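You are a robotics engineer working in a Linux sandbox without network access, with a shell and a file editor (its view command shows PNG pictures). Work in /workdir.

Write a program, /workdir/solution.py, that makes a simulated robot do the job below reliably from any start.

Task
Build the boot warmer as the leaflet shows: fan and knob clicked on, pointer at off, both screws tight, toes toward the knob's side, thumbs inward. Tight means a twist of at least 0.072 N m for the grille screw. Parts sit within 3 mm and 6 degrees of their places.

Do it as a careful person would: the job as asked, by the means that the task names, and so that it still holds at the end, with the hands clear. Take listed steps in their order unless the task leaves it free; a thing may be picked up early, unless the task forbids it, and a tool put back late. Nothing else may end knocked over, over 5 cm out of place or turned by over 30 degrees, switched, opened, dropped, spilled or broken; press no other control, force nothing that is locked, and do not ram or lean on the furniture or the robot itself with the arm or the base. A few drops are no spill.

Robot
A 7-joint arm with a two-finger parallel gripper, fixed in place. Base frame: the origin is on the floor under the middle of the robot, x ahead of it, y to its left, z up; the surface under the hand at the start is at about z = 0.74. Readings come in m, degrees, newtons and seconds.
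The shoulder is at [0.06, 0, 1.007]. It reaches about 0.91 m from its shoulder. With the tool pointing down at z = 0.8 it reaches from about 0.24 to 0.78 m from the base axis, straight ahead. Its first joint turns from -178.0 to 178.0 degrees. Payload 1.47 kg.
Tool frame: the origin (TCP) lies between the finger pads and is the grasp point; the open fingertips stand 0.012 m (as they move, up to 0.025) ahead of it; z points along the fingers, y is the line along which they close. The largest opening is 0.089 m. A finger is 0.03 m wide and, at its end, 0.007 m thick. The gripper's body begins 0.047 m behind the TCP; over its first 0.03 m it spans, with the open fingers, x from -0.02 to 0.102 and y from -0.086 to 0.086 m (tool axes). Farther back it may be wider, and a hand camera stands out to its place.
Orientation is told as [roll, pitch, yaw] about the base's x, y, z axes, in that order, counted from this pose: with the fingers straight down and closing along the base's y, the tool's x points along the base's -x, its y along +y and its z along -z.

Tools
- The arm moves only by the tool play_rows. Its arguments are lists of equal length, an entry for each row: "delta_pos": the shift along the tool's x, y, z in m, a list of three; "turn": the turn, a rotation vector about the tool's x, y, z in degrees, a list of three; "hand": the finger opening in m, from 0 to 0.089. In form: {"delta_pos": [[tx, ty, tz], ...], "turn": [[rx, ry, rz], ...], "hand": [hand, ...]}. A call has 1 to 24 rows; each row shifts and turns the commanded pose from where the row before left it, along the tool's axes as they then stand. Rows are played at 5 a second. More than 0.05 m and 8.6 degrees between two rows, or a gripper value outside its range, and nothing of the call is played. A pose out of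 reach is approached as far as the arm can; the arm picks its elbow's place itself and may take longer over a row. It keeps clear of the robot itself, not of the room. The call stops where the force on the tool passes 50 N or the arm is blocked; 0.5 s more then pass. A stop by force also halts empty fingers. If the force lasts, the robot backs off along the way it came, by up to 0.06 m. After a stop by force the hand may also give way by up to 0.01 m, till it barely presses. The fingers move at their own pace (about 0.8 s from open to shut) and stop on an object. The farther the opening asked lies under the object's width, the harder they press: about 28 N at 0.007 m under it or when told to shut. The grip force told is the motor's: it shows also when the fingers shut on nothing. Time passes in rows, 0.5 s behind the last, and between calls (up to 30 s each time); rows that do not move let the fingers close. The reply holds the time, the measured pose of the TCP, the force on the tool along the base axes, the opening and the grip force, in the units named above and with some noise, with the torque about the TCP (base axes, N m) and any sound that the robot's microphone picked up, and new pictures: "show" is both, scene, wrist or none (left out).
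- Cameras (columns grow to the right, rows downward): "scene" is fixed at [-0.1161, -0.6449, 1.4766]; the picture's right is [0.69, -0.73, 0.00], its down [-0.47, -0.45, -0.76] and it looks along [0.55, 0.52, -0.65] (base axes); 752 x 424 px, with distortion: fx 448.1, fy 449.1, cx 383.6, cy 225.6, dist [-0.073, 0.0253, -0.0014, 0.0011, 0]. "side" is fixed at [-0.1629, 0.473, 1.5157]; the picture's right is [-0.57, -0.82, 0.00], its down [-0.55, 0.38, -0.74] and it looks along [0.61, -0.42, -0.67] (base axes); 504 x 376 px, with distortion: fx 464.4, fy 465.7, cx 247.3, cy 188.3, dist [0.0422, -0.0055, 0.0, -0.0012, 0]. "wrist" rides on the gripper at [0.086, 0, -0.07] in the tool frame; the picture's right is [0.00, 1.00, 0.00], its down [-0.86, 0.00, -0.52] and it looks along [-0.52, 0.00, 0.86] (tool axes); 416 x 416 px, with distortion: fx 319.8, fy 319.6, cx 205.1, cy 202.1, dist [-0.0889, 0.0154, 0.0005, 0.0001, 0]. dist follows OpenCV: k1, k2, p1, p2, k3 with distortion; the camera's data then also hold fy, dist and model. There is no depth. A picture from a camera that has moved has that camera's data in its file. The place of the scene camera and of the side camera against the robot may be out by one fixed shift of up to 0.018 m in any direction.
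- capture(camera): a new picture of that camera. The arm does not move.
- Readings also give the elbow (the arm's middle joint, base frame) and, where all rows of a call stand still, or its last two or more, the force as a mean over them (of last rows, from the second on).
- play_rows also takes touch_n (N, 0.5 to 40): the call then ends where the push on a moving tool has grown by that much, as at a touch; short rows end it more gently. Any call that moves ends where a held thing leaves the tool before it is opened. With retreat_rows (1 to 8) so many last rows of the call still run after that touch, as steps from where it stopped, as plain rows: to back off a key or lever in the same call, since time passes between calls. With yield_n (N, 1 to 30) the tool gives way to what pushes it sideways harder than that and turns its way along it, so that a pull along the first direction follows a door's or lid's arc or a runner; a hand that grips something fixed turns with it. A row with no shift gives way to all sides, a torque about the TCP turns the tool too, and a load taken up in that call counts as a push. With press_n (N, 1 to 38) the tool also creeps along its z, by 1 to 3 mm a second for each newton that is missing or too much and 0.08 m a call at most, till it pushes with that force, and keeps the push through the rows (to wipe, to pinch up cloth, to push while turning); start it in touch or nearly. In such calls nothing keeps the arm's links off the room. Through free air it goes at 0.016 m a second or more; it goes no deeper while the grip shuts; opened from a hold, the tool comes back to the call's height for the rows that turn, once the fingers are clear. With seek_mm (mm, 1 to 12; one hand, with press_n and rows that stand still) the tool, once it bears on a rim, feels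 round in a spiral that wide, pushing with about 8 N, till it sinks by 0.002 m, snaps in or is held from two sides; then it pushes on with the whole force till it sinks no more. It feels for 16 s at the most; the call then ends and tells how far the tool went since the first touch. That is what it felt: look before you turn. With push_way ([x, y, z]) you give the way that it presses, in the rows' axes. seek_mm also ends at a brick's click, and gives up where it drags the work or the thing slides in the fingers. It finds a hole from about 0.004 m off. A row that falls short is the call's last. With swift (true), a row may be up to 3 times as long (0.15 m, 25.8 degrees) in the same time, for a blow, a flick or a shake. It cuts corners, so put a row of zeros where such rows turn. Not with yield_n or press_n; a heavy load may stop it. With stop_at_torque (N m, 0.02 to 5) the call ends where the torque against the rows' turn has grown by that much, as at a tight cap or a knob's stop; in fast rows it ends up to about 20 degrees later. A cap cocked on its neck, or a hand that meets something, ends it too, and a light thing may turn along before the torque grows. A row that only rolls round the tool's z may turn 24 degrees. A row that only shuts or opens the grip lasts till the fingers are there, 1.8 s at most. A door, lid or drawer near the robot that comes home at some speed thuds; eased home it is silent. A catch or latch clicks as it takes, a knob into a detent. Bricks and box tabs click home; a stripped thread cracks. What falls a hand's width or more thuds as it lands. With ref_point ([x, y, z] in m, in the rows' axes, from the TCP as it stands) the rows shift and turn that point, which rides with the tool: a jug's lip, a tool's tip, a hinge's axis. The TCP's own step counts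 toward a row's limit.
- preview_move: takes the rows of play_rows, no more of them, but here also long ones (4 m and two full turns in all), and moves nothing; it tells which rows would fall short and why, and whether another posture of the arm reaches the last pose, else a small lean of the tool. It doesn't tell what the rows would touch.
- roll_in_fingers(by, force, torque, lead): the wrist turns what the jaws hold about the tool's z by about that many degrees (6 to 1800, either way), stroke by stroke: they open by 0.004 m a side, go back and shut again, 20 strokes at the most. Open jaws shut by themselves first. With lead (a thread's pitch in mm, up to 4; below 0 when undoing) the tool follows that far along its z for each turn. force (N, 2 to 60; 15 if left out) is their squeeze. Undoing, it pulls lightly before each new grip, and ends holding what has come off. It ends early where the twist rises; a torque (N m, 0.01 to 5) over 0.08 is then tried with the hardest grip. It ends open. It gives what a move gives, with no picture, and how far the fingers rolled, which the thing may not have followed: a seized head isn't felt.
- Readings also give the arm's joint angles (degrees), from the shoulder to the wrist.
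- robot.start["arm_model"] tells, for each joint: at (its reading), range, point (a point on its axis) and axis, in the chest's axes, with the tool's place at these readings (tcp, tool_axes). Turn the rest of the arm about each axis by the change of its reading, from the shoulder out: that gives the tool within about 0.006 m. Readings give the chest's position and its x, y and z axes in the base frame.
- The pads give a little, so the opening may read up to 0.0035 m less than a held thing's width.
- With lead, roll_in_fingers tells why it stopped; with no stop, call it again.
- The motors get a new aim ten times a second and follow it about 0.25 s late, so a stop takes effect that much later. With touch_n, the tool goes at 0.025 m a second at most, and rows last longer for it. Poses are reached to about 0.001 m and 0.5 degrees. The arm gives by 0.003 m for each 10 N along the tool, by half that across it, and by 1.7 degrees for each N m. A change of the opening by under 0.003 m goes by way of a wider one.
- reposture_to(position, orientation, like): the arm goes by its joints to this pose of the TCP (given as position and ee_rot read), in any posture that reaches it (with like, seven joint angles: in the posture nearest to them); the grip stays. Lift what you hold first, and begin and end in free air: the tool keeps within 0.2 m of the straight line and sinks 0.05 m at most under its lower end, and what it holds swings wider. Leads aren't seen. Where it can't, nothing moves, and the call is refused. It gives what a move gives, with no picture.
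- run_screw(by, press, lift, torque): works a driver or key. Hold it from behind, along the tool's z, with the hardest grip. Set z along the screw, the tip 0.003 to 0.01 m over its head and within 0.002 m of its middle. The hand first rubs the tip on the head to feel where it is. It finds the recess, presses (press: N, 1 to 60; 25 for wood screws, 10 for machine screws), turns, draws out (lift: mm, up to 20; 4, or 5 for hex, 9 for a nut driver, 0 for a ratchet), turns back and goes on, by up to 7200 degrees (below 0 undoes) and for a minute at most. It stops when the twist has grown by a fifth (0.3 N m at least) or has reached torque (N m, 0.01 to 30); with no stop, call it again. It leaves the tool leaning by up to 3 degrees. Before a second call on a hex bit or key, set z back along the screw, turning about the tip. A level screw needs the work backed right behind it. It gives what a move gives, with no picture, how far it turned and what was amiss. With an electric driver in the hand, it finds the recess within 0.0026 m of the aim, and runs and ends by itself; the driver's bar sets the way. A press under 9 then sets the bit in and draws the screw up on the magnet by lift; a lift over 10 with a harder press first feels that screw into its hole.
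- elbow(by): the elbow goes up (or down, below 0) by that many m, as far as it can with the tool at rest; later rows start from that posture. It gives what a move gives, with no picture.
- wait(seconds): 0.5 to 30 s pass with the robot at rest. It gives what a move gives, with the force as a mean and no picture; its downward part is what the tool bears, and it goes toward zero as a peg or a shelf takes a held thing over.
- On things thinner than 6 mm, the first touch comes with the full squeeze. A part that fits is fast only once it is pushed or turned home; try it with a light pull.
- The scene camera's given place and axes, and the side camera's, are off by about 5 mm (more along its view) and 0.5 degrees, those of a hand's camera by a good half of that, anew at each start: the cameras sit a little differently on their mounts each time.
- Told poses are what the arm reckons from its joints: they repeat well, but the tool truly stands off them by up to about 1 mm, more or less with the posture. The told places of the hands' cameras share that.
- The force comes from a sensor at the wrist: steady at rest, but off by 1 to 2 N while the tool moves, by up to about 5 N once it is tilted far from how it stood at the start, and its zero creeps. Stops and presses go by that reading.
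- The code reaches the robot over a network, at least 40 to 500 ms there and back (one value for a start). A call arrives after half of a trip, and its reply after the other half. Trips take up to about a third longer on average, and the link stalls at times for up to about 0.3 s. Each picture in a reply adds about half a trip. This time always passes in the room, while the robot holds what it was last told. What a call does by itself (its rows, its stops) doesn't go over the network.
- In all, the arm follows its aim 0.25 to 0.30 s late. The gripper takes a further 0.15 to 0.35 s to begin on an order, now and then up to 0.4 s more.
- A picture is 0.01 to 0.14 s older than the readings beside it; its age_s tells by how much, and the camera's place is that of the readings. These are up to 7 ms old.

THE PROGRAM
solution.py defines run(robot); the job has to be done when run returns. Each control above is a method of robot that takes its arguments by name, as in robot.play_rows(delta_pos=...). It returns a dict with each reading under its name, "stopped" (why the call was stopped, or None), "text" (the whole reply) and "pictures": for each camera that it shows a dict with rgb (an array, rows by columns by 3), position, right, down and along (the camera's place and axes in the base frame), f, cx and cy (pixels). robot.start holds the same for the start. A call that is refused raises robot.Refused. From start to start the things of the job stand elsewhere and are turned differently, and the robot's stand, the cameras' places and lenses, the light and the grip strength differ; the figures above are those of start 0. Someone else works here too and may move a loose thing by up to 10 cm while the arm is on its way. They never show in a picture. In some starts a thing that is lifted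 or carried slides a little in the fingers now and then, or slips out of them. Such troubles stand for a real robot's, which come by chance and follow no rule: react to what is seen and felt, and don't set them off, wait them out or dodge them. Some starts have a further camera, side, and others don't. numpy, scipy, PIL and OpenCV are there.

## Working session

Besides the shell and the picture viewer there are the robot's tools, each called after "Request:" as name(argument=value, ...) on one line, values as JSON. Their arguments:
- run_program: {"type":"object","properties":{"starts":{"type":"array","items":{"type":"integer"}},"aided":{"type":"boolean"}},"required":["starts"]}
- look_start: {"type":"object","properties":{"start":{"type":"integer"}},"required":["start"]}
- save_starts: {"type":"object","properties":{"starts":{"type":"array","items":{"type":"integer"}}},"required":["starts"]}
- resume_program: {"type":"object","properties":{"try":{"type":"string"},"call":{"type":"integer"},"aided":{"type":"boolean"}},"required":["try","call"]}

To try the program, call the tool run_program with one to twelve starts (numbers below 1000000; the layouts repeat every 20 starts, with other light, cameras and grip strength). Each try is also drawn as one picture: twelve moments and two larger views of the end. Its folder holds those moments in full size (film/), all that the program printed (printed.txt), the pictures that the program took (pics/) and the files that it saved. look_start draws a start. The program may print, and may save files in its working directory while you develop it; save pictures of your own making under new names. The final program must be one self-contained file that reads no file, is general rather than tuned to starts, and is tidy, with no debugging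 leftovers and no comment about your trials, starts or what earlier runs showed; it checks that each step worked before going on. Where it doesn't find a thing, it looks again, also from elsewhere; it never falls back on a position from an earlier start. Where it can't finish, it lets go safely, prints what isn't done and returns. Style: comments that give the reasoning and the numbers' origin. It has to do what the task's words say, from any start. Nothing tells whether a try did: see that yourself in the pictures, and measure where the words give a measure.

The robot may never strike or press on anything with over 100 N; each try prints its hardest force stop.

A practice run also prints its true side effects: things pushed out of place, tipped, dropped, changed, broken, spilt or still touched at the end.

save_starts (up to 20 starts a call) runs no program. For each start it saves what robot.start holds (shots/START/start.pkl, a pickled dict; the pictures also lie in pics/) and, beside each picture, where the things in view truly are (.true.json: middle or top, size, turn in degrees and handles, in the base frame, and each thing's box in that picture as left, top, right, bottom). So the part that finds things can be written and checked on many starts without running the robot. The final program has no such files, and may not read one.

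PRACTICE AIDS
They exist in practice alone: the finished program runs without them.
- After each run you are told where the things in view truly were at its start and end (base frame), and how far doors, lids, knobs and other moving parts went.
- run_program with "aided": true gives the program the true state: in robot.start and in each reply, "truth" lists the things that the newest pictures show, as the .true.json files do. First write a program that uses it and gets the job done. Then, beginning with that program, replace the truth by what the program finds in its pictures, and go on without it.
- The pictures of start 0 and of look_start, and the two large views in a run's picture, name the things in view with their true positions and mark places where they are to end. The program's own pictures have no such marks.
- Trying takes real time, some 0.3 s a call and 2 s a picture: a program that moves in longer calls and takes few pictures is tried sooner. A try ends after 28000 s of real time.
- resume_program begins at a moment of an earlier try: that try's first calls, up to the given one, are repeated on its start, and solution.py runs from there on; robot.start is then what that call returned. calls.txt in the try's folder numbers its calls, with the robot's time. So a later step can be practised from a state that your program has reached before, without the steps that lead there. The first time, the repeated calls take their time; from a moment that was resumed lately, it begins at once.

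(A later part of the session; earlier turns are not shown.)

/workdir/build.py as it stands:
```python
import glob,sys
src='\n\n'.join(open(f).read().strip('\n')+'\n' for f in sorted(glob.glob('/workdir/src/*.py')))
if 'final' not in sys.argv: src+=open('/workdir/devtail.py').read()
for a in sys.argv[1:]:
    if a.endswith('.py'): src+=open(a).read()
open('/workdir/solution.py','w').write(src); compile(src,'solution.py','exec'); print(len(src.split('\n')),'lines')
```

```bash
cd /workdir && cat devtail.py && python3 build.py x_drop.py && export OMP_NUM_THREADS=1 OPENBLAS_NUM_THREADS=1 && (python3 t4.py 0 > /tmp/o0 2>&1 &  python3 t4.py 1 > /tmp/o1 2>&1; wait); cat /tmp/o0 /tmp/o1
```

```text
# ======== development only
import pickle as _pk, time as _tm, os as _os, builtins as _bi, traceback as _tb
_P=[None]; _L=open('log.txt','w'); _J=[None]; _N=[0,0]; _depth=[0]
def _log(*a): _bi.print(*a,file=_L,flush=True)
def _clk(): return _J[0].arm.reply['clock'] if _J[0] and hasattr(_J[0],'arm') else 0
def print(*a):
    _log(f'[{_clk():.0f} #{_N[0]}] >>>',*a)
    if not str(a[0]).startswith(('fitted','tightened')): _bi.print(f'{_clk():.0f}',*a)
def _f(F): return f'({F[0,3]*1e3:.1f},{F[1,3]*1e3:.1f},{F[2,3]*1e3:.1f};{heading(F[:,0]):.1f})'
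def _d(A,B):
    D=inverse(A)@B; return f'd{np.round(D[:3,3]*1e3,1).tolist()} r{np.round(rotation_vector(D[:3,:3]),1).tolist()}'
class _R:
    def __init__(s,r): s.r=r; s.start=r.start; s.Refused=r.Refused
    def __getattr__(s,n):
        def f(**k):
            try: o=getattr(s.r,n)(**k)
            except s.Refused as e: _log('   REFUSED',n,str(e)[:200]); raise
            _N[0]+=1
            ex=[l for l in o['text'].split('\n') if l.split(':')[0] not in ('clock','position','ee_rot','force','torque','opening','gripper_force','joint angles','elbow','chest position','chest axes','mean force',"joints allow a turn about the tool's z of")]
            if n!='capture':
                _log(f"      #{_N[0]} {n[:4]}{len(k.get('hand',[])) or ''} {('T%g'%k['touch_n']) if 'touch_n' in k else ''} t{o['clock']:.0f} p{o['position']} {o['ee_rot']} F{o['force']} Tz{o['torque'][2]} op{o['opening']*1e3:.1f}/{o['gripper_force']} q7 {o['joint angles'][6]:.0f}",[e[:160] for e in ex] or '')
            s.last=o; return o
        return f
def _state(j):
    b=j.bench
    return None if b is None else dict(base=b.base.frame,leaflet=b.leaflet.frame,things=[(t.kind.name,t.frame,t.fitted) for t in b.things],held=j.held and j.held.kind.name,hold=j.hold,mount=j.arm.mount)
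_look=Arm.look
def _lk(self):
    p=_look(self); _N[1]+=1; o=self.robot.last; p.n=_N[1]; p.truth=o.get('truth',[]); _P[0]=p
    _pk.dump(dict(data=o['pictures']['wrist'],tool=p.tool,opening=p.opening,mount=self.mount,truth=p.truth,state=_state(_J[0]),clock=o.get('clock')),open(f'p{_N[1]:03d}.pkl','wb'))
    _log(f'      picture {_N[1]}'); j=_J[0]
    if j.held:
        t=_true(p,j.held.kind,p.tool@j.hold)
        if t: _log(f'   p{p.n} true-held',np.round(p.tool[:3,:3].T@(np.array(t['centre'])-carry(p.tool@j.hold,j.held.kind.shape.middle))*1e3,1).tolist(),'yaw',round(wrap(t['yaw']-heading((p.tool@j.hold)[:,0]),360/(j.held.kind.turns or 360))),'tilt',t['tilt'],'op',round(p.opening*1e3,1))
    return p
def _true(p,kind,F):
    c=[t for t in p.truth if t['name']=={'grille':'fan grille','screw':'grille screw','knob':'timer knob'}.get(kind.name,kind.name) or (kind is KNOB and 'knob' in t['name'])]
    t=min(c,key=lambda t:np.linalg.norm(np.array(t['centre'])-carry(F,kind.shape.middle)),default=None)
    return t if t and np.linalg.norm(np.array(t['centre'])-carry(F,kind.shape.middle))<0.06 else None
def _mount(s,c,r,t,*a): _log('   mount',np.round(s.arm.mount[:3,3]*1e3,2),rotation_vector(s.arm.mount[:3,:3]).round(2),'missing',[k.name for k in s.bench.missing()])
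Arm.look=_lk
def _wrap(cls,name,before=None,after=None):
    fn=getattr(cls,name)
    def g(self,*a,**k):
        c=before(self,*a,**k) if before else None; t=_tm.process_time()
        r=fn(self,*a,**k)
        if after: after(self,c,r,_tm.process_time()-t,*a)
        return r
    setattr(cls,name,g)
def _way(w): return 'NO WAY' if not w.grasp else f'{w.thing.kind.name} {_f(w.thing.frame)} cost {w.cost:.1f} w {w.grasp.width*1e3:.0f} gap {w.grasp.gap*1e3:.1f} tilt {tilt_of(w.grasp.tool(w.thing.frame)):.0f} skew {w.skew} tips {np.round(carry(inverse(w.grasp.hold),[0,0,tip_depth(w.grasp.width)])*1e3,1).tolist()} short {w.short*1e3:.0f}'+(f' lean {w.thing.lean:.0f}>{Thing(w.thing.kind,w.goal).lean:.0f} endtilt {tilt_of(w.grasp.tool(w.goal)):.0f}' if w.thing.fallen and w.goal is not None else '')
_wrap(Handling,'take',lambda s,w:_log(f'[{_clk():.0f}] take',_way(w)))
for _n in ('look_around','look_everywhere','shift','set_down','recover','clear_way','stand_up','drag'): _wrap(Handling,_n,lambda s,*a,_n=_n,**k:_log(f'[{_clk():.0f}] {_n}'))
_wrap(Handling,'check_hold',lambda s,p:s.hold,lambda s,c,r,t,*a:_log(f'   hold',_d(inverse(c),inverse(s.hold)) if c is not s.hold and not np.allclose(c,s.hold) else 'same',f'cpu {t:.1f}'))
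_wrap(Job,'check_base',lambda s,*a:s.bench.base.frame,lambda s,c,r,t,*a:_log(f'   base {r:.2f}',_d(c,s.bench.base.frame),_f(s.bench.base.frame)))
_wrap(Job,'press_home',None,lambda s,c,r,t,seat,home,short:_log(f'   press {r} left {(s.arm.tool[2,3]-home[2,3])*1e3:.1f} short {short*1e3:.0f}'))
_wrap(Job,'find_mouth',None,lambda s,c,r,t,seat,*a:seat.mouth and _log('   mouth',np.round(r*1e3,1).tolist()))
_E=[]
_go0=Handling.go
def _go1(s,tool,*a,**k):
    _go0(s,tool,*a,**k)
    if s.held: _E.append(np.round(((s.arm.tool@s.hold)[:2,3]-(tool@s.hold)[:2,3])*1e3,1).tolist())
Handling.go=_go1
_wrap(Job,'enter',lambda *a:_E.clear(),lambda s,c,r,t,seat,rim:_log(f'   enter {r} at {(s.arm.tool[2,3]-rim[2,3])*1e3:.1f}',_E,np.round(((s.arm.tool@s.hold)[:2,3]-(rim@s.hold)[:2,3])*1e3,1).tolist()))
_wrap(Job,'follow_driver',None,lambda s,c,r,t,*a:_log('   driver lean',r[0],'G',round(r[1]*1e3),f'cpu {t:.1f}'))
_wrap(Bench,'review',lambda s,p,target=None:{t:t.frame for t in s.things},lambda s,c,r,t,p,*a:_log('   review',[f'{x.kind.name} {x.score:.2f} {gap_between(F,x.frame)[0]*1e3:.1f}mm {gap_between(F,x.frame)[1]:.0f}d' for x,F in c.items() if x.frame is not F],'GONE',[x.kind.name for x in r],f'cpu {t:.1f}'))
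_wrap(Bench,'search',lambda s,*a,**k:list(s.things),lambda s,c,r,t,*a:_log('   search',[k.name for k in a[1]] if len(a[1])<9 else 'all',a[2:],[f'{x.kind.name} {x.score:.2f} {_f(x.frame)}'+('' if x.kind is DRIVER or abs(x.frame[2,2])>.99 else ' FALLEN') for x in s.things if x not in c],f'cpu {t:.1f}'))
_wrap(Bench,'sightings',None,lambda s,c,r,t,kind,pics,*a:a or _log('   sightings',kind.name,f'p{pics[0].n}-{pics[-1].n}',[f'{x.score:.2f} {np.round(x.middle*1e3).astype(int).tolist()}' for x in r[0][:2]],f'cpu {t:.0f}'))
def _ex(s,c,r,t,thing,pics):
    tt=next(filter(None,(_true(p,thing.kind,thing.frame) for p in pics)),None)
    _log('   examine',thing.kind.name,f'p{pics[0].n}-{pics[-1].n}' if pics else '',f'{thing.score:.2f}',np.round(thing.middle*1e3).astype(int).tolist(),'lean',round(thing.lean),'down',np.round(-thing.frame[2,:3],2).tolist(),'TRUE',tt and (np.round((np.array(tt['centre'])-thing.middle)*1e3).astype(int).tolist(),tt['tilt']),f'cpu {t:.0f}')
    _pk.dump(dict(kind=thing.kind.name,before=c,after=thing.frame,ns=[p.n for p in pics]),open(f'ex{_N[1]:03d}.p','wb'))
_wrap(Bench,'examine',lambda s,thing,pics:thing.frame,_ex)
def _sit(s,c,r,t,thing):
    tt=_true(_P[0],thing.kind,thing.frame)
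    _log('   sitting',thing.kind.name,r if r is None else round(r*1e3,1),f'pics {_N[1]-c} p{_N[1]} cpu {t:.1f}',tt and (np.round((np.array(tt['centre'])-thing.middle)*1e3,1).tolist(),round(wrap(tt['yaw']-heading(thing.frame[:,0]),360/(thing.kind.turns or 360))),tt['tilt']))
_wrap(Job,'sitting',lambda s,*a:_N[1],_sit)
def _snap(s,*a,**k):
    b=s.bench
    _pk.dump(dict(state=_state(s),bare=b.bare,top=b.top.corners,homes={k.name:v for k,v in s.homes.items()},call=_N[0],aim=s.arm.aim,hand=s.arm.hand,start={k:v for k,v in s.robot.start.items() if k!='pictures'},done=[x.thing is not None for x in s.seats],screws=len(s.loose_screws)),open(f'at{_N[0]:04d}.p','wb'))
    _log(f'[{_clk():.0f}] ==== call {_N[0]}',a[0].__name__,[x.kind.name for x in a[1:]])
_wrap(Job,'attempt',_snap); _wrap(Handling,'survey',None,_mount)
_init=Job.__init__
def _in(s,r): _J[0]=s; _init(s,r)
Job.__init__=_in
_run=run
def run(robot):
    try: _run(_R(robot))
    except Exception: _log(_tb.format_exc()); raise
2511 lines
035_start25 fan wheel 0.71->0.74 [442.0, -264.0, 761.0] 24 ([1.0, -0.0, -1.0], 34.0, 24) 9s 11s
035_start25 screw 0.65->0.69 [580.0, -310.0, 750.0] 180 ([1.0, -1.0, 0.0], -104.0, 180) 4s 4s
035_start26 fan wheel 0.82->0.85 [432.0, -413.0, 752.0] 180 ([1.0, 3.0, 1.0], -12.0, 174) 6s 5s
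035_start26 knob 0.84->0.84 [536.0, -374.0, 756.0] 90 [] 5s 9s
035_start29 knob 0.90->0.91 [430.0, -399.0, 768.0] 1 [] 8s 11s
035_start29 boot nozzle 0.74->0.82 [341.0, 439.0, 803.0] 1 ([-10.0, 6.0, -30.0], 65.0, 139) 8s 9s
035_start26 screw 0.70->0.66 [264.0, -32.0, 744.0] 83 [] 2s 1s
035_start26 boot nozzle 0.53->0.93 [432.0, 96.0, 802.0] 0 ([-0.0, -0.0, -2.0], -120.0, 0) 5s 10s
035_start25 grille 0.67->0.89 [461.0, -315.0, 761.0] 7 ([1.0, -1.0, -2.0], -9.0, 7) 9s 13s
035_start25 knob 0.88->0.89 [524.0, -444.0, 750.0] 180 [] 5s 9s
035_start26 filter pad 0.74->0.92 [379.0, -505.0, 757.0] 18 ([-1.0, -0.0, -1.0], -142.0, 18) 2s 5s
035_start29 screw 0.77->0.64 [263.0, 15.0, 744.0] 83 [] 3s 2s
035_start29 drip collar 0.84->0.84 [306.0, 132.0, 746.0] 180 ([1.0, -0.0, 0.0], 83.0, 180) 5s 8s
035_start25 glove tube 0.72->0.72 [450.0, 71.0, 750.0] 90 ([2.0, -0.0, -0.0], -85.0, 90) 3s 6s
035_start25 drip collar 0.64->0.78 [449.0, 131.0, 759.0] 0 ([4.0, -10.0, -13.0], -102.0, 0) 3s 8s
035_start26 glove tube 0.87->0.87 [515.0, 146.0, 752.0] 90 ([-0.0, -0.0, -0.0], 65.0, 90) 4s 5s
```

View /workdir/v/a0.png

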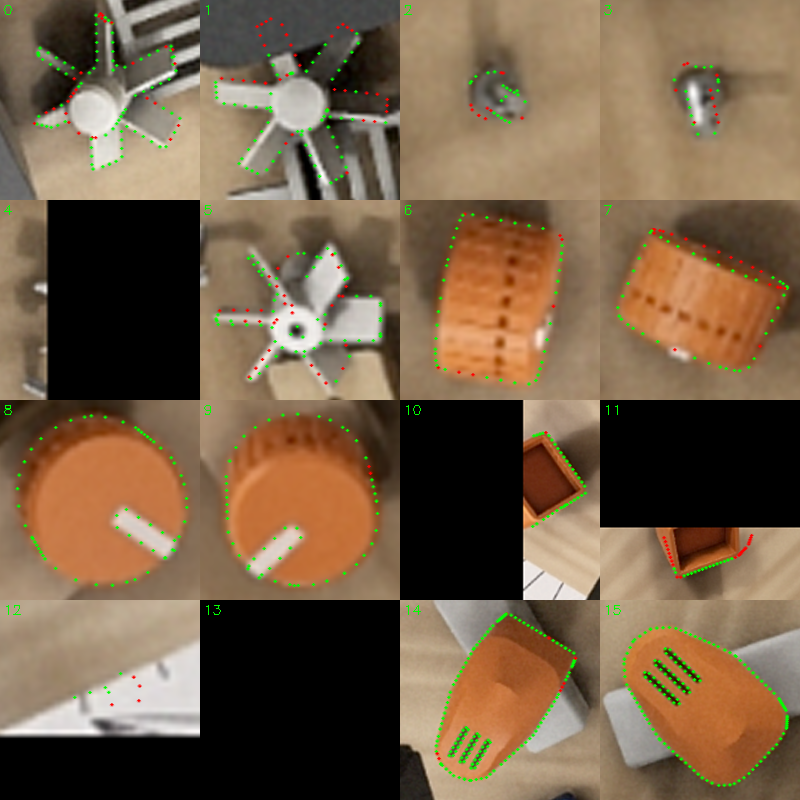

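Request:
run_program(starts=[25,26,29,30], aided=true)

```text
start 25: the program ran to its end; ended at 5751 s after 2843 calls; force stops 0; side effects: bd hand0 on the floor; picture: runs/036_start25/film.png
truly, at the start (base frame, m): filter pad middle [0.569, -0.297, 0.748], turned 1.0 degrees; fan grille middle [0.461, -0.312, 0.752], turned -96.0 degrees; scent pod middle [0.331, -0.253, 0.758], turned -24.0 degrees; boot tube middle [0.658, 0.135, 0.795], turned -40.0 degrees; drip collar middle [0.452, 0.121, 0.746], turned -102.0 degrees; boot nozzle middle [0.672, -0.101, 0.77], turned -166.0 degrees; glove tube middle [0.545, 0.126, 0.772], turned 55.0 degrees; glove nozzle middle [0.548, -0.639, 0.775], turned -38.0 degrees; scent pod middle [0.342, 0.057, 0.758], turned -60.0 degrees; boot tube middle [0.435, 0.38, 0.795], turned 176.0 degrees; drip collar middle [0.419, 0.247, 0.746], turned 67.0 degrees; boot nozzle middle [0.503, 0.229, 0.77], turned 180.0 degrees; glove tube middle [0.315, 0.154, 0.772], turned 29.0 degrees; glove nozzle middle [0.586, -0.494, 0.775], turned -24.0 degrees; fan wheel middle [0.342, -0.506, 0.752], turned 29.0 degrees; grille screw middle [0.621, -0.382, 0.75], turned -36.0 degrees
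truly, at the end (base frame, m): filter pad middle [0.529, -0.1, 0.795], turned 0.0 degrees; fan grille middle [0.53, -0.101, 0.807], turned -90.0 degrees; scent pod middle [0.564, -0.008, 0.782], turned 90.0 degrees; boot tube middle [0.564, -0.193, 0.831], turned 90.0 degrees; drip collar middle [0.564, -0.192, 0.801], turned 90.0 degrees; boot nozzle middle [0.548, -0.009, 0.897], turned -90.0 degrees; glove tube middle [0.474, -0.008, 0.805], turned 90.0 degrees; glove nozzle middle [0.733, -0.179, 0.01], turned -115.0 degrees; scent pod middle [0.565, -0.192, 0.782], turned 90.0 degrees; boot tube middle [0.564, -0.009, 0.831], turned 90.0 degrees; drip collar middle [0.564, -0.008, 0.801], turned -90.0 degrees; boot nozzle middle [0.548, -0.193, 0.897], turned -89.0 degrees; glove tube middle [0.473, -0.193, 0.805], turned 90.0 degrees; glove nozzle middle [0.474, -0.014, 0.857], turned -91.0 degrees; fan wheel middle [0.529, -0.1, 0.772], turned 0.0 degrees; grille screw middle [0.642, -0.398, 0.743], turned 51.0 degrees
1030 FAILED screw
2774 FAILED screw
5751 FAILED glove nozzle

start 26: the program ran to its end; ended at 3856 s after 1878 calls; force stops 0; side effects: none; picture: runs/036_start26/film.png
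truly, at the start (base frame, m): filter pad middle [0.332, -0.613, 0.748], turned -144.0 degrees; fan grille middle [0.562, -0.414, 0.752], turned -105.0 degrees; scent pod middle [0.309, -0.124, 0.758], turned -67.0 degrees; boot tube middle [0.452, 0.275, 0.795], turned -81.0 degrees; drip collar middle [0.312, 0.064, 0.746], turned 30.0 degrees; boot nozzle middle [0.662, -0.09, 0.77], turned 179.0 degrees; glove tube middle [0.531, 0.247, 0.772], turned 94.0 degrees; glove nozzle middle [0.505, -0.548, 0.775], turned -174.0 degrees; scent pod middle [0.292, 0.227, 0.758], turned 109.0 degrees; boot tube middle [0.43, 0.068, 0.795], turned 85.0 degrees; drip collar middle [0.604, 0.107, 0.746], turned 98.0 degrees; boot nozzle middle [0.392, 0.192, 0.77], turned -107.0 degrees; glove tube middle [0.645, -0.004, 0.772], turned 67.0 degrees; glove nozzle middle [0.601, -0.527, 0.775], turned -57.0 degrees; fan wheel middle [0.498, -0.325, 0.752], turned 8.0 degrees; grille screw middle [0.309, -0.318, 0.75], turned -177.0 degrees
truly, at the end (base frame, m): filter pad middle [0.528, -0.149, 0.795], turned 180.0 degrees; fan grille middle [0.529, -0.15, 0.807], turned -90.0 degrees; scent pod middle [0.564, -0.242, 0.782], turned 89.0 degrees; boot tube middle [0.564, -0.242, 0.831], turned -90.0 degrees; drip collar middle [0.564, -0.242, 0.801], turned -90.0 degrees; boot nozzle middle [0.549, -0.058, 0.897], turned -90.0 degrees; glove tube middle [0.474, -0.242, 0.805], turned -90.0 degrees; glove nozzle middle [0.474, -0.236, 0.857], turned 90.0 degrees; scent pod middle [0.565, -0.058, 0.782], turned 90.0 degrees; boot tube middle [0.565, -0.058, 0.831], turned 90.0 degrees; drip collar middle [0.564, -0.058, 0.801], turned -91.0 degrees; boot nozzle middle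 [0.549, -0.241, 0.897], turned -90.0 degrees; glove tube middle [0.474, -0.057, 0.805], turned -90.0 degrees; glove nozzle middle [0.475, -0.062, 0.857], turned -90.0 degrees; fan wheel middle [0.529, -0.15, 0.772], turned -13.0 degrees; grille screw middle [0.485, -0.15, 0.798], turned -87.0 degrees
790 FAILED screw

start 29: the program ran to its end; ended at 4992 s after 2345 calls; force stops 0; side effects: none; picture: runs/036_start29/film.png
truly, at the start (base frame, m): filter pad middle [0.436, -0.279, 0.748], turned -100.0 degrees; fan grille middle [0.602, -0.26, 0.752], turned 68.0 degrees; scent pod middle [0.665, 0.053, 0.758], turned -47.0 degrees; boot tube middle [0.565, 0.169, 0.795], turned -28.0 degrees; drip collar middle [0.367, 0.133, 0.746], turned 31.0 degrees; boot nozzle middle [0.417, 0.405, 0.77], turned 16.0 degrees; glove tube middle [0.496, 0.125, 0.772], turned -149.0 degrees; glove nozzle middle [0.506, -0.468, 0.775], turned 103.0 degrees; scent pod middle [0.407, 0.261, 0.758], turned -45.0 degrees; boot tube middle [0.532, 0.266, 0.795], turned 18.0 degrees; drip collar middle [0.317, 0.26, 0.746], turned 152.0 degrees; boot nozzle middle [0.689, 0.285, 0.77], turned -119.0 degrees; glove tube middle [0.47, 0.252, 0.772], turned 16.0 degrees; glove nozzle middle [0.657, -0.431, 0.775], turned 44.0 degrees; fan wheel middle [0.33, -0.249, 0.752], turned -90.0 degrees; grille screw middle [0.49, -0.354, 0.75], turned -39.0 degrees
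truly, at the end (base frame, m): filter pad middle [0.529, -0.052, 0.795], turned 179.0 degrees; fan grille middle [0.53, -0.052, 0.807], turned 88.0 degrees; scent pod middle [0.567, 0.04, 0.782], turned -91.0 degrees; boot tube middle [0.564, -0.144, 0.831], turned -91.0 degrees; drip collar middle [0.564, -0.145, 0.801], turned 89.0 degrees; boot nozzle middle [0.548, -0.144, 0.897], turned -91.0 degrees; glove tube middle [0.473, -0.144, 0.805], turned 89.0 degrees; glove nozzle middle [0.472, -0.138, 0.857], turned 89.0 degrees; scent pod middle [0.564, -0.145, 0.782], turned -92.0 degrees; boot tube middle [0.566, 0.039, 0.831], turned -92.0 degrees; drip collar middle [0.566, 0.04, 0.801], turned -91.0 degrees; boot nozzle middle [0.551, 0.039, 0.897], turned -92.0 degrees; glove tube middle [0.475, 0.04, 0.805], turned -91.0 degrees; glove nozzle middle [0.475, 0.034, 0.857], turned -91.0 degrees; fan wheel middle [0.529, -0.052, 0.772], turned -121.0 degrees; grille screw middle [0.663, -0.13, 0.743], turned -23.0 degrees
2169 FAILED screw

start 30: the program crashed; ended at 1809 s after 949 calls; force stops 0; side effects: bd pod0 is still touched; picture: runs/036_start30/film.png
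truly, at the start (base frame, m): filter pad middle [0.666, 0.29, 0.748], turned 76.0 degrees; fan grille middle [0.61, 0.191, 0.752], turned -146.0 degrees; scent pod middle [0.317, 0.183, 0.758], turned 138.0 degrees; boot tube middle [0.366, 0.606, 0.795], turned 8.0 degrees; drip collar middle [0.275, 0.622, 0.746], turned 129.0 degrees; boot nozzle middle [0.248, 0.508, 0.77], turned -23.0 degrees; glove tube middle [0.219, 0.38, 0.772], turned 157.0 degrees; glove nozzle middle [0.734, 0.017, 0.775], turned 65.0 degrees; scent pod middle [0.135, 0.488, 0.758], turned 96.0 degrees; boot tube middle [0.38, 0.678, 0.795], turned -34.0 degrees; drip collar middle [0.184, 0.705, 0.746], turned 168.0 degrees; boot nozzle middle [0.046, 0.545, 0.77], turned -33.0 degrees; glove tube middle [0.458, 0.681, 0.772], turned -27.0 degrees; glove nozzle middle [0.775, 0.17, 0.775], turned -145.0 degrees; fan wheel middle [0.52, 0.005, 0.752], turned 11.0 degrees; grille screw middle [0.527, 0.17, 0.75], turned -109.0 degrees
truly, at the end (base frame, m): filter pad middle [0.444, 0.374, 0.795], turned -45.0 degrees; fan grille middle [0.444, 0.375, 0.807], turned 135.0 degrees; scent pod middle [0.351, 0.288, 0.758], turned 126.0 degrees; boot tube middle [0.366, 0.606, 0.795], turned 8.0 degrees; drip collar middle [0.275, 0.622, 0.746], turned 129.0 degrees; boot nozzle middle [0.248, 0.508, 0.77], turned -23.0 degrees; glove tube middle [0.216, 0.38, 0.772], turned 158.0 degrees; glove nozzle middle [0.734, 0.017, 0.775], turned 65.0 degrees; scent pod middle [0.405, 0.465, 0.782], turned -45.0 degrees; boot tube middle [0.38, 0.678, 0.795], turned -34.0 degrees; drip collar middle [0.184, 0.705, 0.746], turned 168.0 degrees; boot nozzle middle [0.046, 0.545, 0.77], turned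 -33.0 degrees; glove tube middle [0.458, 0.681, 0.772], turned -27.0 degrees; glove nozzle middle [0.775, 0.17, 0.775], turned -145.0 degrees; fan wheel middle [0.444, 0.374, 0.772], turned -46.0 degrees; grille screw middle [0.413, 0.343, 0.798], turned -6.0 degrees
1124 FAILED screw
Traceback (most recent call last):
  File "solution.py", line 2471, in run
    try: _run(_R(robot))
         ~~~~^^^^^^^^^^^
  File "solution.py", line 2379, in run
    job.build()
    ~~~~~~~~~^^
  File "solution.py", line 2501, in _build
    try: self.attempt(self.fit_part,seat,times=4); print('fitted',seat.kind.name)
         ~~~~~~~~~~~~^^^^^^^^^^^^^^^^^^^^^^^^^^^^
  File "solution.py", line 2430, in g
    r=fn(self,*a,**k)
  File "solution.py", line 1983, in attempt
    return step(*arguments)
  File "solution.py", line 2044, in fit_part
    self.bring(seat)
    ~~~~~~~~~~^^^^^^
  File "solution.py", line 2068, in bring
    self.take(way)
    ~~~~~~~~~^^^^^
  File "solution.py", line 2477, in _tk
    _take(self,way)
    ~~~~~^^^^^^^^^^
  File "solution.py", line 2430, in g
    r=fn(self,*a,**k)
  File "solution.py", line 1830, in take
    self.first_sight = Tracing(picture, thing.kind.shape, picture.tool @ self.hold), self.hold
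                       ~~~~~~~^^^^^^^^^^^^^^^^^^^^^^^^^^^^^^^^^^^^^^^^^^^^^^^^^^^^^
  File "solution.py", line 428, in __init__
    self.points, beside = (carry(inverse(picture.tool), picture.eye + depths * picture.rays(at))
    ^^^^^^^^^^^^^^^^^^^
  File "solution.py", line 428, in <genexpr>
    self.points, beside = (carry(inverse(picture.tool), picture.eye + depths * picture.rays(at))
                                                                               ~~~~~~~~~~~~^^^^
  File "solution.py", line 263, in rays
    flat = cv2.undistortPoints(flat, np.eye(3), self.dist).reshape(-1, 2)
           ~~~~~~~~~~~~~~~~~~~^^^^^^^^^^^^^^^^^^^^^^^^^^^^
cv2.error: OpenCV(4.12.0) /io/opencv/modules/calib3d/src/undistort.dispatch.cpp:347: error: (-215:Assertion failed) CV_IS_MAT(_src) && CV_IS_MAT(_dst) && (_src->rows == 1 || _src->cols == 1) && (_dst->rows == 1 || _dst->cols == 1) && _src->cols + _src->rows - 1 == _dst->rows + _dst->cols - 1 && (CV_MAT_TYPE(_src->type) == CV_32FC2 || CV_MAT_TYPE(_src->type) == CV_64FC2) && (CV_MAT_TYPE(_dst->type) == CV_32FC2 || CV_MAT_TYPE(_dst->type) == CV_64FC2) in function 'cvUndistortPointsInternal'
```

```bash
cd /workdir && cat L.sh; grep -n ">>>\|====\|DROPPED" runs/036_start25/log.txt | cut -c1-150 | head -120
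```

```text
#!/bin/bash
# L.sh run [from] [to]: log without calls
grep -v "^      #" runs/$1/log.txt | grep -v "^      pic" | grep -v "==== call" | sed 's/GONE \[\] cpu.*//; s/ r\[-\?0.0, -\?0.0, / r[/; s/, 0.0\] r/] r/' | sed -n "${2:-1},${3:-999}p" | cut -c1-${4:-170}
57:[72] ==== call 54 fit_part ['fan wheel']
78:   DROPPED fan wheel
79:[110 #70] >>> setback: the fan wheel slipped out of the fingers
149:[204 #118] >>> fitted fan wheel
150:[204] ==== call 118 fit_part ['filter pad']
171:   DROPPED filter pad
172:[230 #134] >>> setback: the filter pad slipped out of the fingers
242:[318 #182] >>> fitted filter pad
243:[318] ==== call 182 fit_part ['grille']
265:   DROPPED grille
266:[343 #199] >>> setback: the grille slipped out of the fingers
337:[460 #248] >>> fitted grille
338:[460] ==== call 248 fit_part ['screw']
359:   DROPPED screw
360:[486 #264] >>> setback: the screw slipped out of the fingers
564:[768 #442] >>> setback: the screw was not where it had been
692:[979 #553] >>> setback: the screw was not where it had been
710:[1030 #565] >>> setback: the fingers did not close on the screw as they should
711:[1030 #565] >>> FAILED screw
728:[1058] ==== call 579 fit_part ['screw']
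749:   DROPPED screw
750:[1082 #595] >>> setback: the screw slipped out of the fingers
1272:[1984 #1049] >>> setback: no way was found to fit the screw
1459:[2353 #1198] >>> setback: no way was found to fit the screw
1631:[2774 #1337] >>> setback: no way was found to fit the screw
1632:[2774 #1337] >>> FAILED screw
1649:[2813] ==== call 1351 _drv []
1670:   DROPPED screwdriver
1671:[2841 #1368] >>> setback: the screwdriver slipped out of the fingers
1754:[2977] ==== call 1437 tidy []
1760:[2981] ==== call 1441 fit_part ['knob']
1780:   DROPPED knob
1781:[3010 #1457] >>> setback: the knob slipped out of the fingers
1854:[3124 #1511] >>> fitted knob
1855:[3124] ==== call 1511 fit_part ['scent pod']
1876:   DROPPED scent pod
1877:[3149 #1527] >>> setback: the scent pod slipped out of the fingers
1947:[3251 #1575] >>> fitted scent pod
1948:[3251] ==== call 1575 fit_part ['scent pod']
1969:   DROPPED scent pod
1970:[3276 #1591] >>> setback: the scent pod slipped out of the fingers
2084:[3456 #1673] >>> fitted scent pod
2085:[3456] ==== call 1673 fit_part ['boot tube']
2106:   DROPPED boot tube
2107:[3482 #1689] >>> setback: the boot tube slipped out of the fingers
2189:[3618 #1747] >>> fitted boot tube
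2190:[3618] ==== call 1747 fit_part ['boot tube']
2225:[3721 #1772] >>> setback: the fingers met something on their way to the boot tube
2251:[3780 #1791] >>> setback: the fingers met something on their way to the boot tube
2286:   DROPPED boot tube
2287:[3850 #1818] >>> setback: the boot tube slipped out of the fingers
2411:[4064 #1909] >>> fitted boot tube
2412:[4064] ==== call 1909 fit_part ['drip collar']
2433:   DROPPED drip collar
2434:[4090 #1925] >>> setback: the drip collar slipped out of the fingers
2522:[4235 #1991] >>> fitted drip collar
2523:[4235] ==== call 1991 fit_part ['drip collar']
2545:   DROPPED drip collar
2546:[4278 #2007] >>> setback: the drip collar slipped out of the fingers
2610:[4388 #2055] >>> setback: the glove tube was not where it had been
2676:[4488 #2102] >>> fitted drip collar
2677:[4488] ==== call 2102 fit_part ['boot nozzle']
2699:   DROPPED boot nozzle
2700:[4516 #2119] >>> setback: the boot nozzle slipped out of the fingers
2823:[4701 #2216] >>> fitted boot nozzle
2824:[4701] ==== call 2216 fit_part ['boot nozzle']
2846:   DROPPED boot nozzle
2847:[4726 #2232] >>> setback: the boot nozzle slipped out of the fingers
2971:[4936 #2321] >>> fitted boot nozzle
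2972:[4936] ==== call 2321 fit_part ['glove tube']
2993:   DROPPED glove tube
2994:[4960 #2337] >>> setback: the glove tube slipped out of the fingers
3109:[5128 #2421] >>> fitted glove tube
3110:[5128] ==== call 2421 fit_part ['glove tube']
3132:   DROPPED glove tube
3133:[5151 #2437] >>> setback: the glove tube slipped out of the fingers
3262:[5341 #2533] >>> fitted glove tube
3263:[5341] ==== call 2533 fit_part ['glove nozzle']
3284:   DROPPED glove nozzle
3285:[5371 #2549] >>> setback: the glove nozzle slipped out of the fingers
3294:[5380 #2555] >>> setback: no free way was found
3343:[5427 #2587] >>> fitted glove nozzle
3344:[5427] ==== call 2587 fit_part ['glove nozzle']
3423:   DROPPED glove nozzle
3424:[5551 #2654] >>> setback: the glove nozzle slipped out of the fingers
3533:[5659 #2752] >>> setback: no glove nozzle was found
3579:[5705 #2793] >>> setback: no glove nozzle was found
3627:[5751 #2837] >>> setback: no glove nozzle was found
3628:[5751 #2837] >>> FAILED glove nozzle
```

```bash
cd /workdir && sed -n 175,307p src/c_edges.py
```

```text
        """Points on the outlines, sharp creases and marks seen from eye: points, directions, signs."""
        found = []
        for solid in self.solids:
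            front = np.einsum("efk,ek->ef", solid.faces, eye - solid.ends[:, 0]) > 0
            sharp = np.einsum("ek,ek->e", solid.faces[:, 0], solid.faces[:, 1]) < 0.3
            ends = solid.ends[(front[:, 0] != front[:, 1]) | (front.all(1) & sharp)]
            points, ways, _ = along_edges(ends, spacing)
            seen = np.ones(len(points), bool)
            for other in self.solids:
                if other is not solid:
                    seen &= ~other.hides(eye, points, 0.3 * MM)
            found.append((points[seen], ways[seen], np.zeros(seen.sum())))
        for mark in self.marks:
            if (eye[2] - mark.ends[0, 0, 2]) * mark.facing > 0.25 * np.linalg.norm(eye - mark.ends[0, 0]):
                points, ways, signs = mark.edges(eye, spacing)
                seen = np.ones(len(points), bool)
                for solid in self.solids:
                    seen &= ~solid.hides(eye, points + mark.facing * 0.3 * MM * UP, 0)
                found.append((points[seen], ways[seen], signs[seen]))
        return [np.concatenate(column) for column in zip(*found)]


class Tracing:
    """The edges that a picture shows on a thing, in the tool frame. It stands in for the thing's shape where only
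    a change of pose is asked for: the shape then has to give no more than the edges' rough distances."""

    def __init__(self, picture, shape, frame):
        slopes = np.stack([cv2.Sobel(picture.opponent, -1, dx, 1 - dx, scale=1 / 8) for dx in (1, 0)], -1)
        strongest = np.take_along_axis(slopes, np.linalg.norm(slopes, axis=3).argmax(2)[..., None, None], 2)[:, :, 0]
        lines = cv2.Canny(*[np.int16(10 * strongest[..., axis]) for axis in (0, 1)], 20, 30, L2gradient=True) * picture.clear
        pixels = np.argwhere(lines)[:, ::-1].astype(float)
        eye, rays = carry(inverse(frame), picture.eye), picture.rays(pixels) @ frame[:3, :3]
        depths = np.min([solid.entry(eye, eye + rays, 1.2 * MM) for solid in shape.solids], 0)
        pixels, depths = pixels[depths < 1], depths[depths < 1, None] + 2 * MM
        normals = unit(picture.sample(strongest, pixels))
        before, mid, after = (np.linalg.norm(picture.sample(strongest, pixels + k * normals), axis=1) for k in (-1, 0, 1))
        pixels += normals * 0.5 * np.clip((before - after) / np.minimum(before - 2 * mid + after, -1e-6), -1, 1)[:, None]
        self.points, beside = (carry(inverse(picture.tool), picture.eye + depths * picture.rays(at))
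                               for at in (pixels, pixels + normals[:, ::-1] * [1, -1]))
        self.ways, self.middle, self.radius = unit(beside - self.points), np.zeros(3), shape.radius

    def edges(self, eye, spacing):
        return self.points, self.ways, np.zeros(len(self.points))

    def agreement(self, picture, frame):
        """The share of the edges that a picture bears out. Only those count that would show a slide between the pads."""
        edges = Edges(picture, self, frame, 2)
        agreed = np.minimum(2 * edges.weights, 1) * np.exp(-0.5 * (edges.offsets / 0.8) ** 2)
        return agreed @ np.abs(edges.normals[:, 1]) / max(np.abs(self.ways[:, 1]).sum(), 1)


class Edges:
    """A shape's edge points in one picture, each with the offset (px) to the edge that the picture shows there."""

    def __init__(self, picture, shape, frame, reach, others=()):
        eye = carry(inverse(frame), picture.eye)
        spacing = max(3.0 * np.linalg.norm(eye - shape.middle) / picture.focal[0], shape.radius / 60)
        points, ways, signs = shape.edges(eye, spacing)
        placed = carry(frame, points)
        pixels = picture.project(placed)
        along = picture.project(placed + 1e-4 * ways @ frame[:3, :3].T) - pixels
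        use = np.all((pixels > 5) & (pixels < picture.size - 6), 1) & (np.linalg.norm(along, axis=1) > 1e-4)
        screens = [(other.solids, where, 1.5 * MM) for other, where in others if picture.overlap(shape, frame, other, where)]
        screens += [] if picture.tool is None else [(finger_solids(picture.opening), picture.tool, 0.6 * MM)]
        for solids, where, swell in screens:
            back = inverse(where)
            for solid in solids:
                use &= ~solid.hides(carry(back, picture.eye), carry(back, placed), swell)
        self.picture, self.points, pixels, along = picture, points[use], pixels[use], unit(along[use])
        self.normals = np.stack([-along[:, 1], along[:, 0]], 1)

        steps = np.arange(-reach - 1.5, reach + 1.51, 0.5)
        grid = pixels[:, None] + steps[:, None] * self.normals[:, None]
        profile = sum(picture.sample(picture.opponent, grid + k * along[:, None]) for k in (-1, 0, 1)) / 3
        slope, steps = (profile[:, 3:] - profile[:, :-3]) / 1.5, (steps[3:] + steps[:-3]) / 2
        signs = signs[use, None]
        strength = np.where(signs == 0, np.linalg.norm(slope, axis=2), 2 * signs * slope[..., 0])
        left, mid, right = strength[:, :-2], strength[:, 1:-1], strength[:, 2:]
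        # Of several edges the nearer is preferred, unless a farther one is much stronger.
        merit = np.sqrt(np.maximum(mid, 0)) * np.exp(-0.5 * (steps[1:-1] / reach) ** 2) * ((mid >= left) & (mid > right))
        best, rows = merit.argmax(1), np.arange(len(pixels))
        left, mid, right = left[rows, best], mid[rows, best], right[rows, best]
        self.offsets = steps[best + 1] + 0.25 * np.clip((left - right) / np.minimum(left - 2 * mid + right, -1e-6), -1, 1)
        self.targets = pixels + self.offsets[:, None] * self.normals
        # Grain makes slopes of up to 2 grey levels per pixel; from 8 on an edge counts in full.
        self.weights = np.clip((mid - 2) / 6, 0, 1) * (merit[rows, best] > 0)

    def misses(self, frame):
        return np.einsum("nk,nk->n", self.picture.project(carry(frame, self.points)) - self.targets, self.normals)


FREE = np.eye(6)
LEVEL = FREE[[0, 1, 5]]  # the ways a thing can move on a level surface


def robust_step(misses, weights, count, scale, stiffness):
    """Gauss-Newton with Cauchy weights on misses(step); stiffness pulls each parameter toward no change."""
    step = np.zeros(count)
    rest = misses(step)
    slopes = np.stack([(misses(1e-5 * way) - rest) / 1e-5 for way in np.eye(count)], 1)
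    for _ in range(6):
        weighted = slopes.T * (weights / (1 + ((rest + slopes @ step) / scale) ** 2))
        step = -np.linalg.solve(weighted @ slopes + np.diag(stiffness), weighted @ rest)
    return step


def borne_out(shape, frame, pictures, others=()):
    """The share of a shape's visible edge that the pictures bear out to within 1 px."""
    edges = [Edges(picture, shape, frame, 2, others) for picture in pictures]
    agreed = np.concatenate([np.minimum(2 * e.weights, 1) * (np.abs(e.offsets) < 1) for e in edges])
    return agreed.mean() if len(agreed) else 0.0


def fit(shape, frame, pictures, freedom=LEVEL, reaches=(5, 3, 2, 2), others=()):
    """Moves a pose along the given freedoms till the shape's edges lie on those in the pictures.

    Gives the pose and the share of the shape's visible edge that the pictures bear out to within 1 px.
    """
    # What the edges leave undecided stays as it is: 10 mm or 0.5 rad cost as much as one pixel.
    stiffness = np.abs(freedom) @ np.array([1e4] * 3 + [4.0] * 3)
    for reach in reaches:
        edges = [Edges(picture, shape, frame, reach, others) for picture in pictures]
        weights = np.concatenate([e.weights for e in edges])
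        if weights.sum() < 4:
            return frame, 0.0

        def misses(step):
            return np.concatenate([e.misses(nudged(frame, step @ freedom)) for e in edges])

        step = robust_step(misses, weights, len(freedom), max(0.5, reach / 4), stiffness)
        share = np.mean(np.minimum(2 * weights, 1) * (np.abs(misses(step)) < 1))
        frame = nudged(frame, step @ freedom)
    return frame, share
```

```bash
cd /workdir && cat > M.sh <<'E'
#!/bin/bash
# M.sh run fromline toline [width]: log lines (by the log's own numbering) without calls
sed -n "$2,$3p" runs/$1/log.txt | grep -v "^      #" | grep -v "^      pic" | grep -v "^   hold\|^   base\|true-held" | sed 's/GONE \[\] cpu.*//; s/ r\[-\?0.0, -\?0.0, / r[/; s/, 0.0\] r/] r/' | cut -c1-${4:-200}
E
chmod +x M.sh; ./M.sh 036_start25 338 1300
```

```text
[460] ==== call 248 fit_part ['screw']
[460] take screw (621.1,-382.8,740.0;0.0) cost 1.1 w 9 gap 6.0 tilt 0 skew 0.0 tips [0.0, 6.0, 13.5] short 0
   review ['screw 0.46 1.6mm 0d'] 
   review ['screw 0.68 0.3mm 0d'] 
   DROPPED screw
[486 #264] >>> setback: the screw slipped out of the fingers
[486] recover
[486] look_around
   review [] 
   review ['boot nozzle 0.83 0.4mm 0d', 'screwdriver 0.70 0.6mm 0d', 'scent pod 0.76 0.0mm 0d'] 
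   review ['screwdriver 0.69 0.8mm 0d'] 
   sightings screw p66-68 ['0.48 [507, -165, 799]', '0.43 [503, -161, 805]'] cpu 4
   examine screw p69-71 0.45 [508, -164, 799] lean 83 down [-0.98, 0.16, -0.12] TRUE ([0, 0, -1], 81) cpu 9
   examine screw p72-74 0.00 [283, 70, 757] lean 128 down [-0.78, -0.12, 0.62] TRUE None cpu 2
[559] look_everywhere
   sightings screw p75-88 ['0.51 [655, -482, 758]', '0.51 [658, -481, 758]'] cpu 6
   examine screw p89-91 0.68 [661, -485, 765] lean 178 down [0.03, -0.02, 1.0] TRUE ([2, 0, -15], 0) cpu 7
[644] take screw (661.5,-491.3,740.0;0.0) cost 6.0 w 9 gap 6.0 tilt 25 skew 0.0 tips [6.1, -10.5, 18.9] short 0
   review ['glove nozzle 0.78 2.7mm 0d'] 
   review ['glove nozzle 0.64 0.7mm 0d'] GONE ['screw'] cpu 0.2
[656] look_around
   review ['glove nozzle 0.82 1.6mm 1d', 'glove nozzle 0.88 0.5mm 1d', 'screw 0.63 0.4mm 0d'] 
   review ['glove nozzle 0.86 0.6mm 1d', 'screw 0.56 1.5mm 0d'] 
   review ['glove nozzle 0.83 0.9mm 1d', 'screw 0.57 2.7mm 0d'] 
   sightings screw p94-96 ['0.37 [774, -312, 756]', '0.37 [777, -310, 752]'] cpu 2
   examine screw p97-99 0.00 [774, -312, 756] lean 49 down [0.72, -0.24, -0.66] TRUE None cpu 0
   examine screw  0.00 [927, -294, 747] lean 107 down [0.57, -0.77, 0.29] TRUE None cpu 0
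[700] look_everywhere
   REFUSED reposture_to it found no way there; nothing moved
   sightings screw p100-112 ['0.56 [507, -164, 799]', '0.51 [506, -163, 802]'] cpu 6
   examine screw p113-115 0.45 [508, -164, 799] lean 83 down [-0.98, 0.16, -0.12] TRUE ([0, 0, -1], 81) cpu 9
[768 #442] >>> setback: the screw was not where it had been
[768] recover
[778] stand_up
[778] take screw (660.8,-482.0,774.7;79.0) cost 21.2 w 5 gap 6.0 tilt 25 skew 0 tips [-4.4, -7.6, 8.9] short 2 lean 178>90 endtilt 65
   review ['glove nozzle 0.75 1.1mm 2d'] 
   review ['glove nozzle 0.71 0.2mm 0d'] GONE ['screw'] cpu 0.2
[819] look_around
   review ['glove nozzle 0.82 0.2mm 1d', 'glove nozzle 0.85 0.6mm 2d'] 
   review ['glove nozzle 0.89 0.4mm 1d'] 
   review ['glove nozzle 0.81 1.3mm 1d'] 
   sightings screw p118-120 ['0.62 [662, -484, 750]', '0.56 [661, -485, 750]'] cpu 3
   examine screw p121-123 0.62 [662, -485, 750] lean 180 down [0.0, -0.0, 1.0] TRUE ([1, 0, 0], 0) cpu 5
[860] look_everywhere
   sightings screw p124-137 ['0.54 [757, 113, 766]', '0.53 [507, -164, 799]'] cpu 6
   examine screw p138-140 0.00 [757, 113, 766] lean 22 down [0.34, -0.15, -0.93] TRUE None cpu 0
   examine screw p141-143 0.44 [508, -164, 799] lean 83 down [-0.98, 0.16, -0.12] TRUE ([0, 0, -1], 81) cpu 6
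   examine screw p144-146 0.00 [774, 109, 744] lean 83 down [-0.98, 0.16, -0.12] TRUE None cpu 0
[979 #553] >>> setback: the screw was not where it had been
[979] recover
[982] stand_up
[982] take screw (661.8,-485.0,760.0;-168.0) cost 19.7 w 5 gap 6.0 tilt 25 skew 0 tips [0.0, 8.2, 10.3] short 3 lean 180>90 endtilt 65
   review ['glove nozzle 0.82 1.3mm 1d', 'screw 0.54 0.9mm 0d'] 
   review ['glove nozzle 0.82 0.6mm 1d', 'glove nozzle 0.70 0.3mm 1d', 'screw 0.42 0.7mm 0d'] 
[1030 #565] >>> setback: the fingers did not close on the screw as they should
[1030 #565] >>> FAILED screw
[1030] recover
   examine screw p149-151 0.67 [662, -485, 750] lean 0 down [-0.0, 0.0, -1.0] TRUE ([0, 0, 0], 0) cpu 5
[1058] ==== call 579 fit_part ['screw']
[1058] take screw (661.5,-484.9,740.0;-80.2) cost 6.2 w 9 gap 6.0 tilt 25 skew 0.0 tips [10.5, 6.1, 18.9] short 0
   review ['glove nozzle 0.85 0.5mm 0d', 'screw 0.55 1.4mm 0d'] 
   review ['glove nozzle 0.75 0.2mm 0d', 'screw 0.70 2.0mm 0d'] 
   DROPPED screw
[1082 #595] >>> setback: the screw slipped out of the fingers
[1082] recover
[1082] look_around
   review ['glove nozzle 0.84 0.7mm 0d'] 
   review [] 
   review ['glove nozzle 0.92 0.6mm 1d'] 
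   sightings screw p155-157 ['0.52 [641, -400, 744]', '0.52 [640, -399, 747]'] cpu 3
   examine screw p158-160 0.48 [641, -400, 744] lean 83 down [0.98, -0.16, -0.12] TRUE ([1, 0, -1], 81) cpu 5
[1121] look_everywhere
   sightings screw p161-174 ['0.49 [507, -164, 799]', '0.47 [506, -164, 802]'] cpu 5
   examine screw p175-177 0.43 [508, -164, 799] lean 83 down [-0.98, 0.16, -0.12] TRUE ([0, 0, -1], 81) cpu 7
   examine screw p178-178 0.00 [958, 231, 765] lean 128 down [-0.78, -0.12, 0.62] TRUE None cpu 0
[1210] stand_up
[1210] clear_way
[1210] shift
[1210] drag
   examine screw p179-181 0.44 [640, -400, 744] lean 83 down [-0.98, 0.16, -0.12] TRUE ([2, 0, -1], 81) cpu 6
[1262] look_around
   review ['glove nozzle 0.86 0.4mm 0d'] 
   review ['glove nozzle 0.80 0.6mm 0d'] 
   review ['glove nozzle 0.81 1.1mm 0d'] 
   sightings screw p182-184 ['0.52 [641, -399, 749]', '0.47 [641, -399, 748]'] cpu 4
   examine screw p185-187 0.50 [641, -400, 744] lean 83 down [-0.88, -0.45, -0.12] TRUE ([1, 0, -1], 81) cpu 6
   examine screw p188-190 0.01 [565, -234, 802] lean 90 down [-0.94, -0.35, 0.01] TRUE None cpu 1
   examine screw p191-193 0.01 [414, -386, 758] lean 15 down [0.06, -0.25, -0.97] TRUE None cpu 1
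[1356] look_everywhere
   REFUSED reposture_to it found no way there; nothing moved
   sightings screw p194-206 ['0.56 [507, -163, 799]', '0.47 [506, -163, 802]'] cpu 5
   examine screw p207-209 0.44 [507, -165, 799] lean 83 down [0.7, 0.7, -0.12] TRUE ([1, 1, -1], 81) cpu 8
[1427] stand_up
[1427] clear_way
[1427] shift
[1427] drag
   examine screw p210-212 0.50 [641, -400, 744] lean 83 down [-0.88, -0.45, -0.12] TRUE ([1, 0, -1], 81) cpu 6
[1498] stand_up
[1498] clear_way
[1498] shift
[1498] drag
   examine screw p213-215 0.46 [640, -400, 744] lean 83 down [-0.98, 0.16, -0.12] TRUE ([2, 0, -1], 81) cpu 5
[1572] stand_up
[1572] clear_way
[1572] shift
[1572] drag
   examine screw p216-218 0.51 [641, -400, 744] lean 83 down [-0.45, 0.88, -0.12] TRUE ([1, 0, -1], 81) cpu 6
[1626] stand_up
[1626] clear_way
[1626] shift
[1626] drag
   examine screw p219-221 0.49 [640, -400, 744] lean 83 down [-0.98, 0.16, -0.12] TRUE ([2, 0, -1], 81) cpu 5
[1698] stand_up
[1698] clear_way
[1698] shift
[1698] drag
   examine screw p222-224 0.45 [641, -400, 744] lean 83 down [-0.98, 0.16, -0.12] TRUE ([1, 0, -1], 81) cpu 7
[1754] look_around
   review ['glove nozzle 0.86 0.3mm 1d'] 
   review ['glove nozzle 0.81 1.2mm 1d'] 
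   review ['glove nozzle 0.79 1.5mm 0d'] 
   sightings screw p225-227 ['0.46 [641, -399, 744]', '0.44 [642, -398, 749]'] cpu 5
   examine screw p228-230 0.51 [641, -400, 744] lean 83 down [-0.98, 0.16, -0.12] TRUE ([1, 0, -1], 81) cpu 7
   examine screw p231-233 0.01 [423, -385, 754] lean 125 down [-0.48, 0.67, 0.57] TRUE None cpu 2
   examine screw p234-236 0.01 [572, -233, 799] lean 83 down [-0.98, 0.16, -0.12] TRUE None cpu 1
   examine screw p237-239 0.00 [797, -307, 747] lean 107 down [0.57, -0.77, 0.29] TRUE None cpu 0
[1876] look_everywhere
   sightings screw p240-253 ['0.57 [757, 113, 764]', '0.57 [754, 113, 766]'] cpu 7
   examine screw p254-256 0.00 [757, 113, 764] lean 49 down [0.72, -0.24, -0.66] TRUE None cpu 0
   examine screw p257-259 0.00 [776, 109, 747] lean 107 down [0.57, -0.77, 0.29] TRUE None cpu 0
   examine screw p260-262 0.49 [508, -164, 799] lean 83 down [-0.98, 0.16, -0.12] TRUE ([0, 0, -1], 81) cpu 6
[1984 #1049] >>> setback: no way was found to fit the screw
[1984] recover
[1991] stand_up
[1991] clear_way
[1991] shift
[1991] drag
   examine screw p263-265 0.45 [506, -168, 799] lean 83 down [0.16, -0.98, -0.12] TRUE ([1, 0, -1], 81) cpu 9
[2030] stand_up
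```

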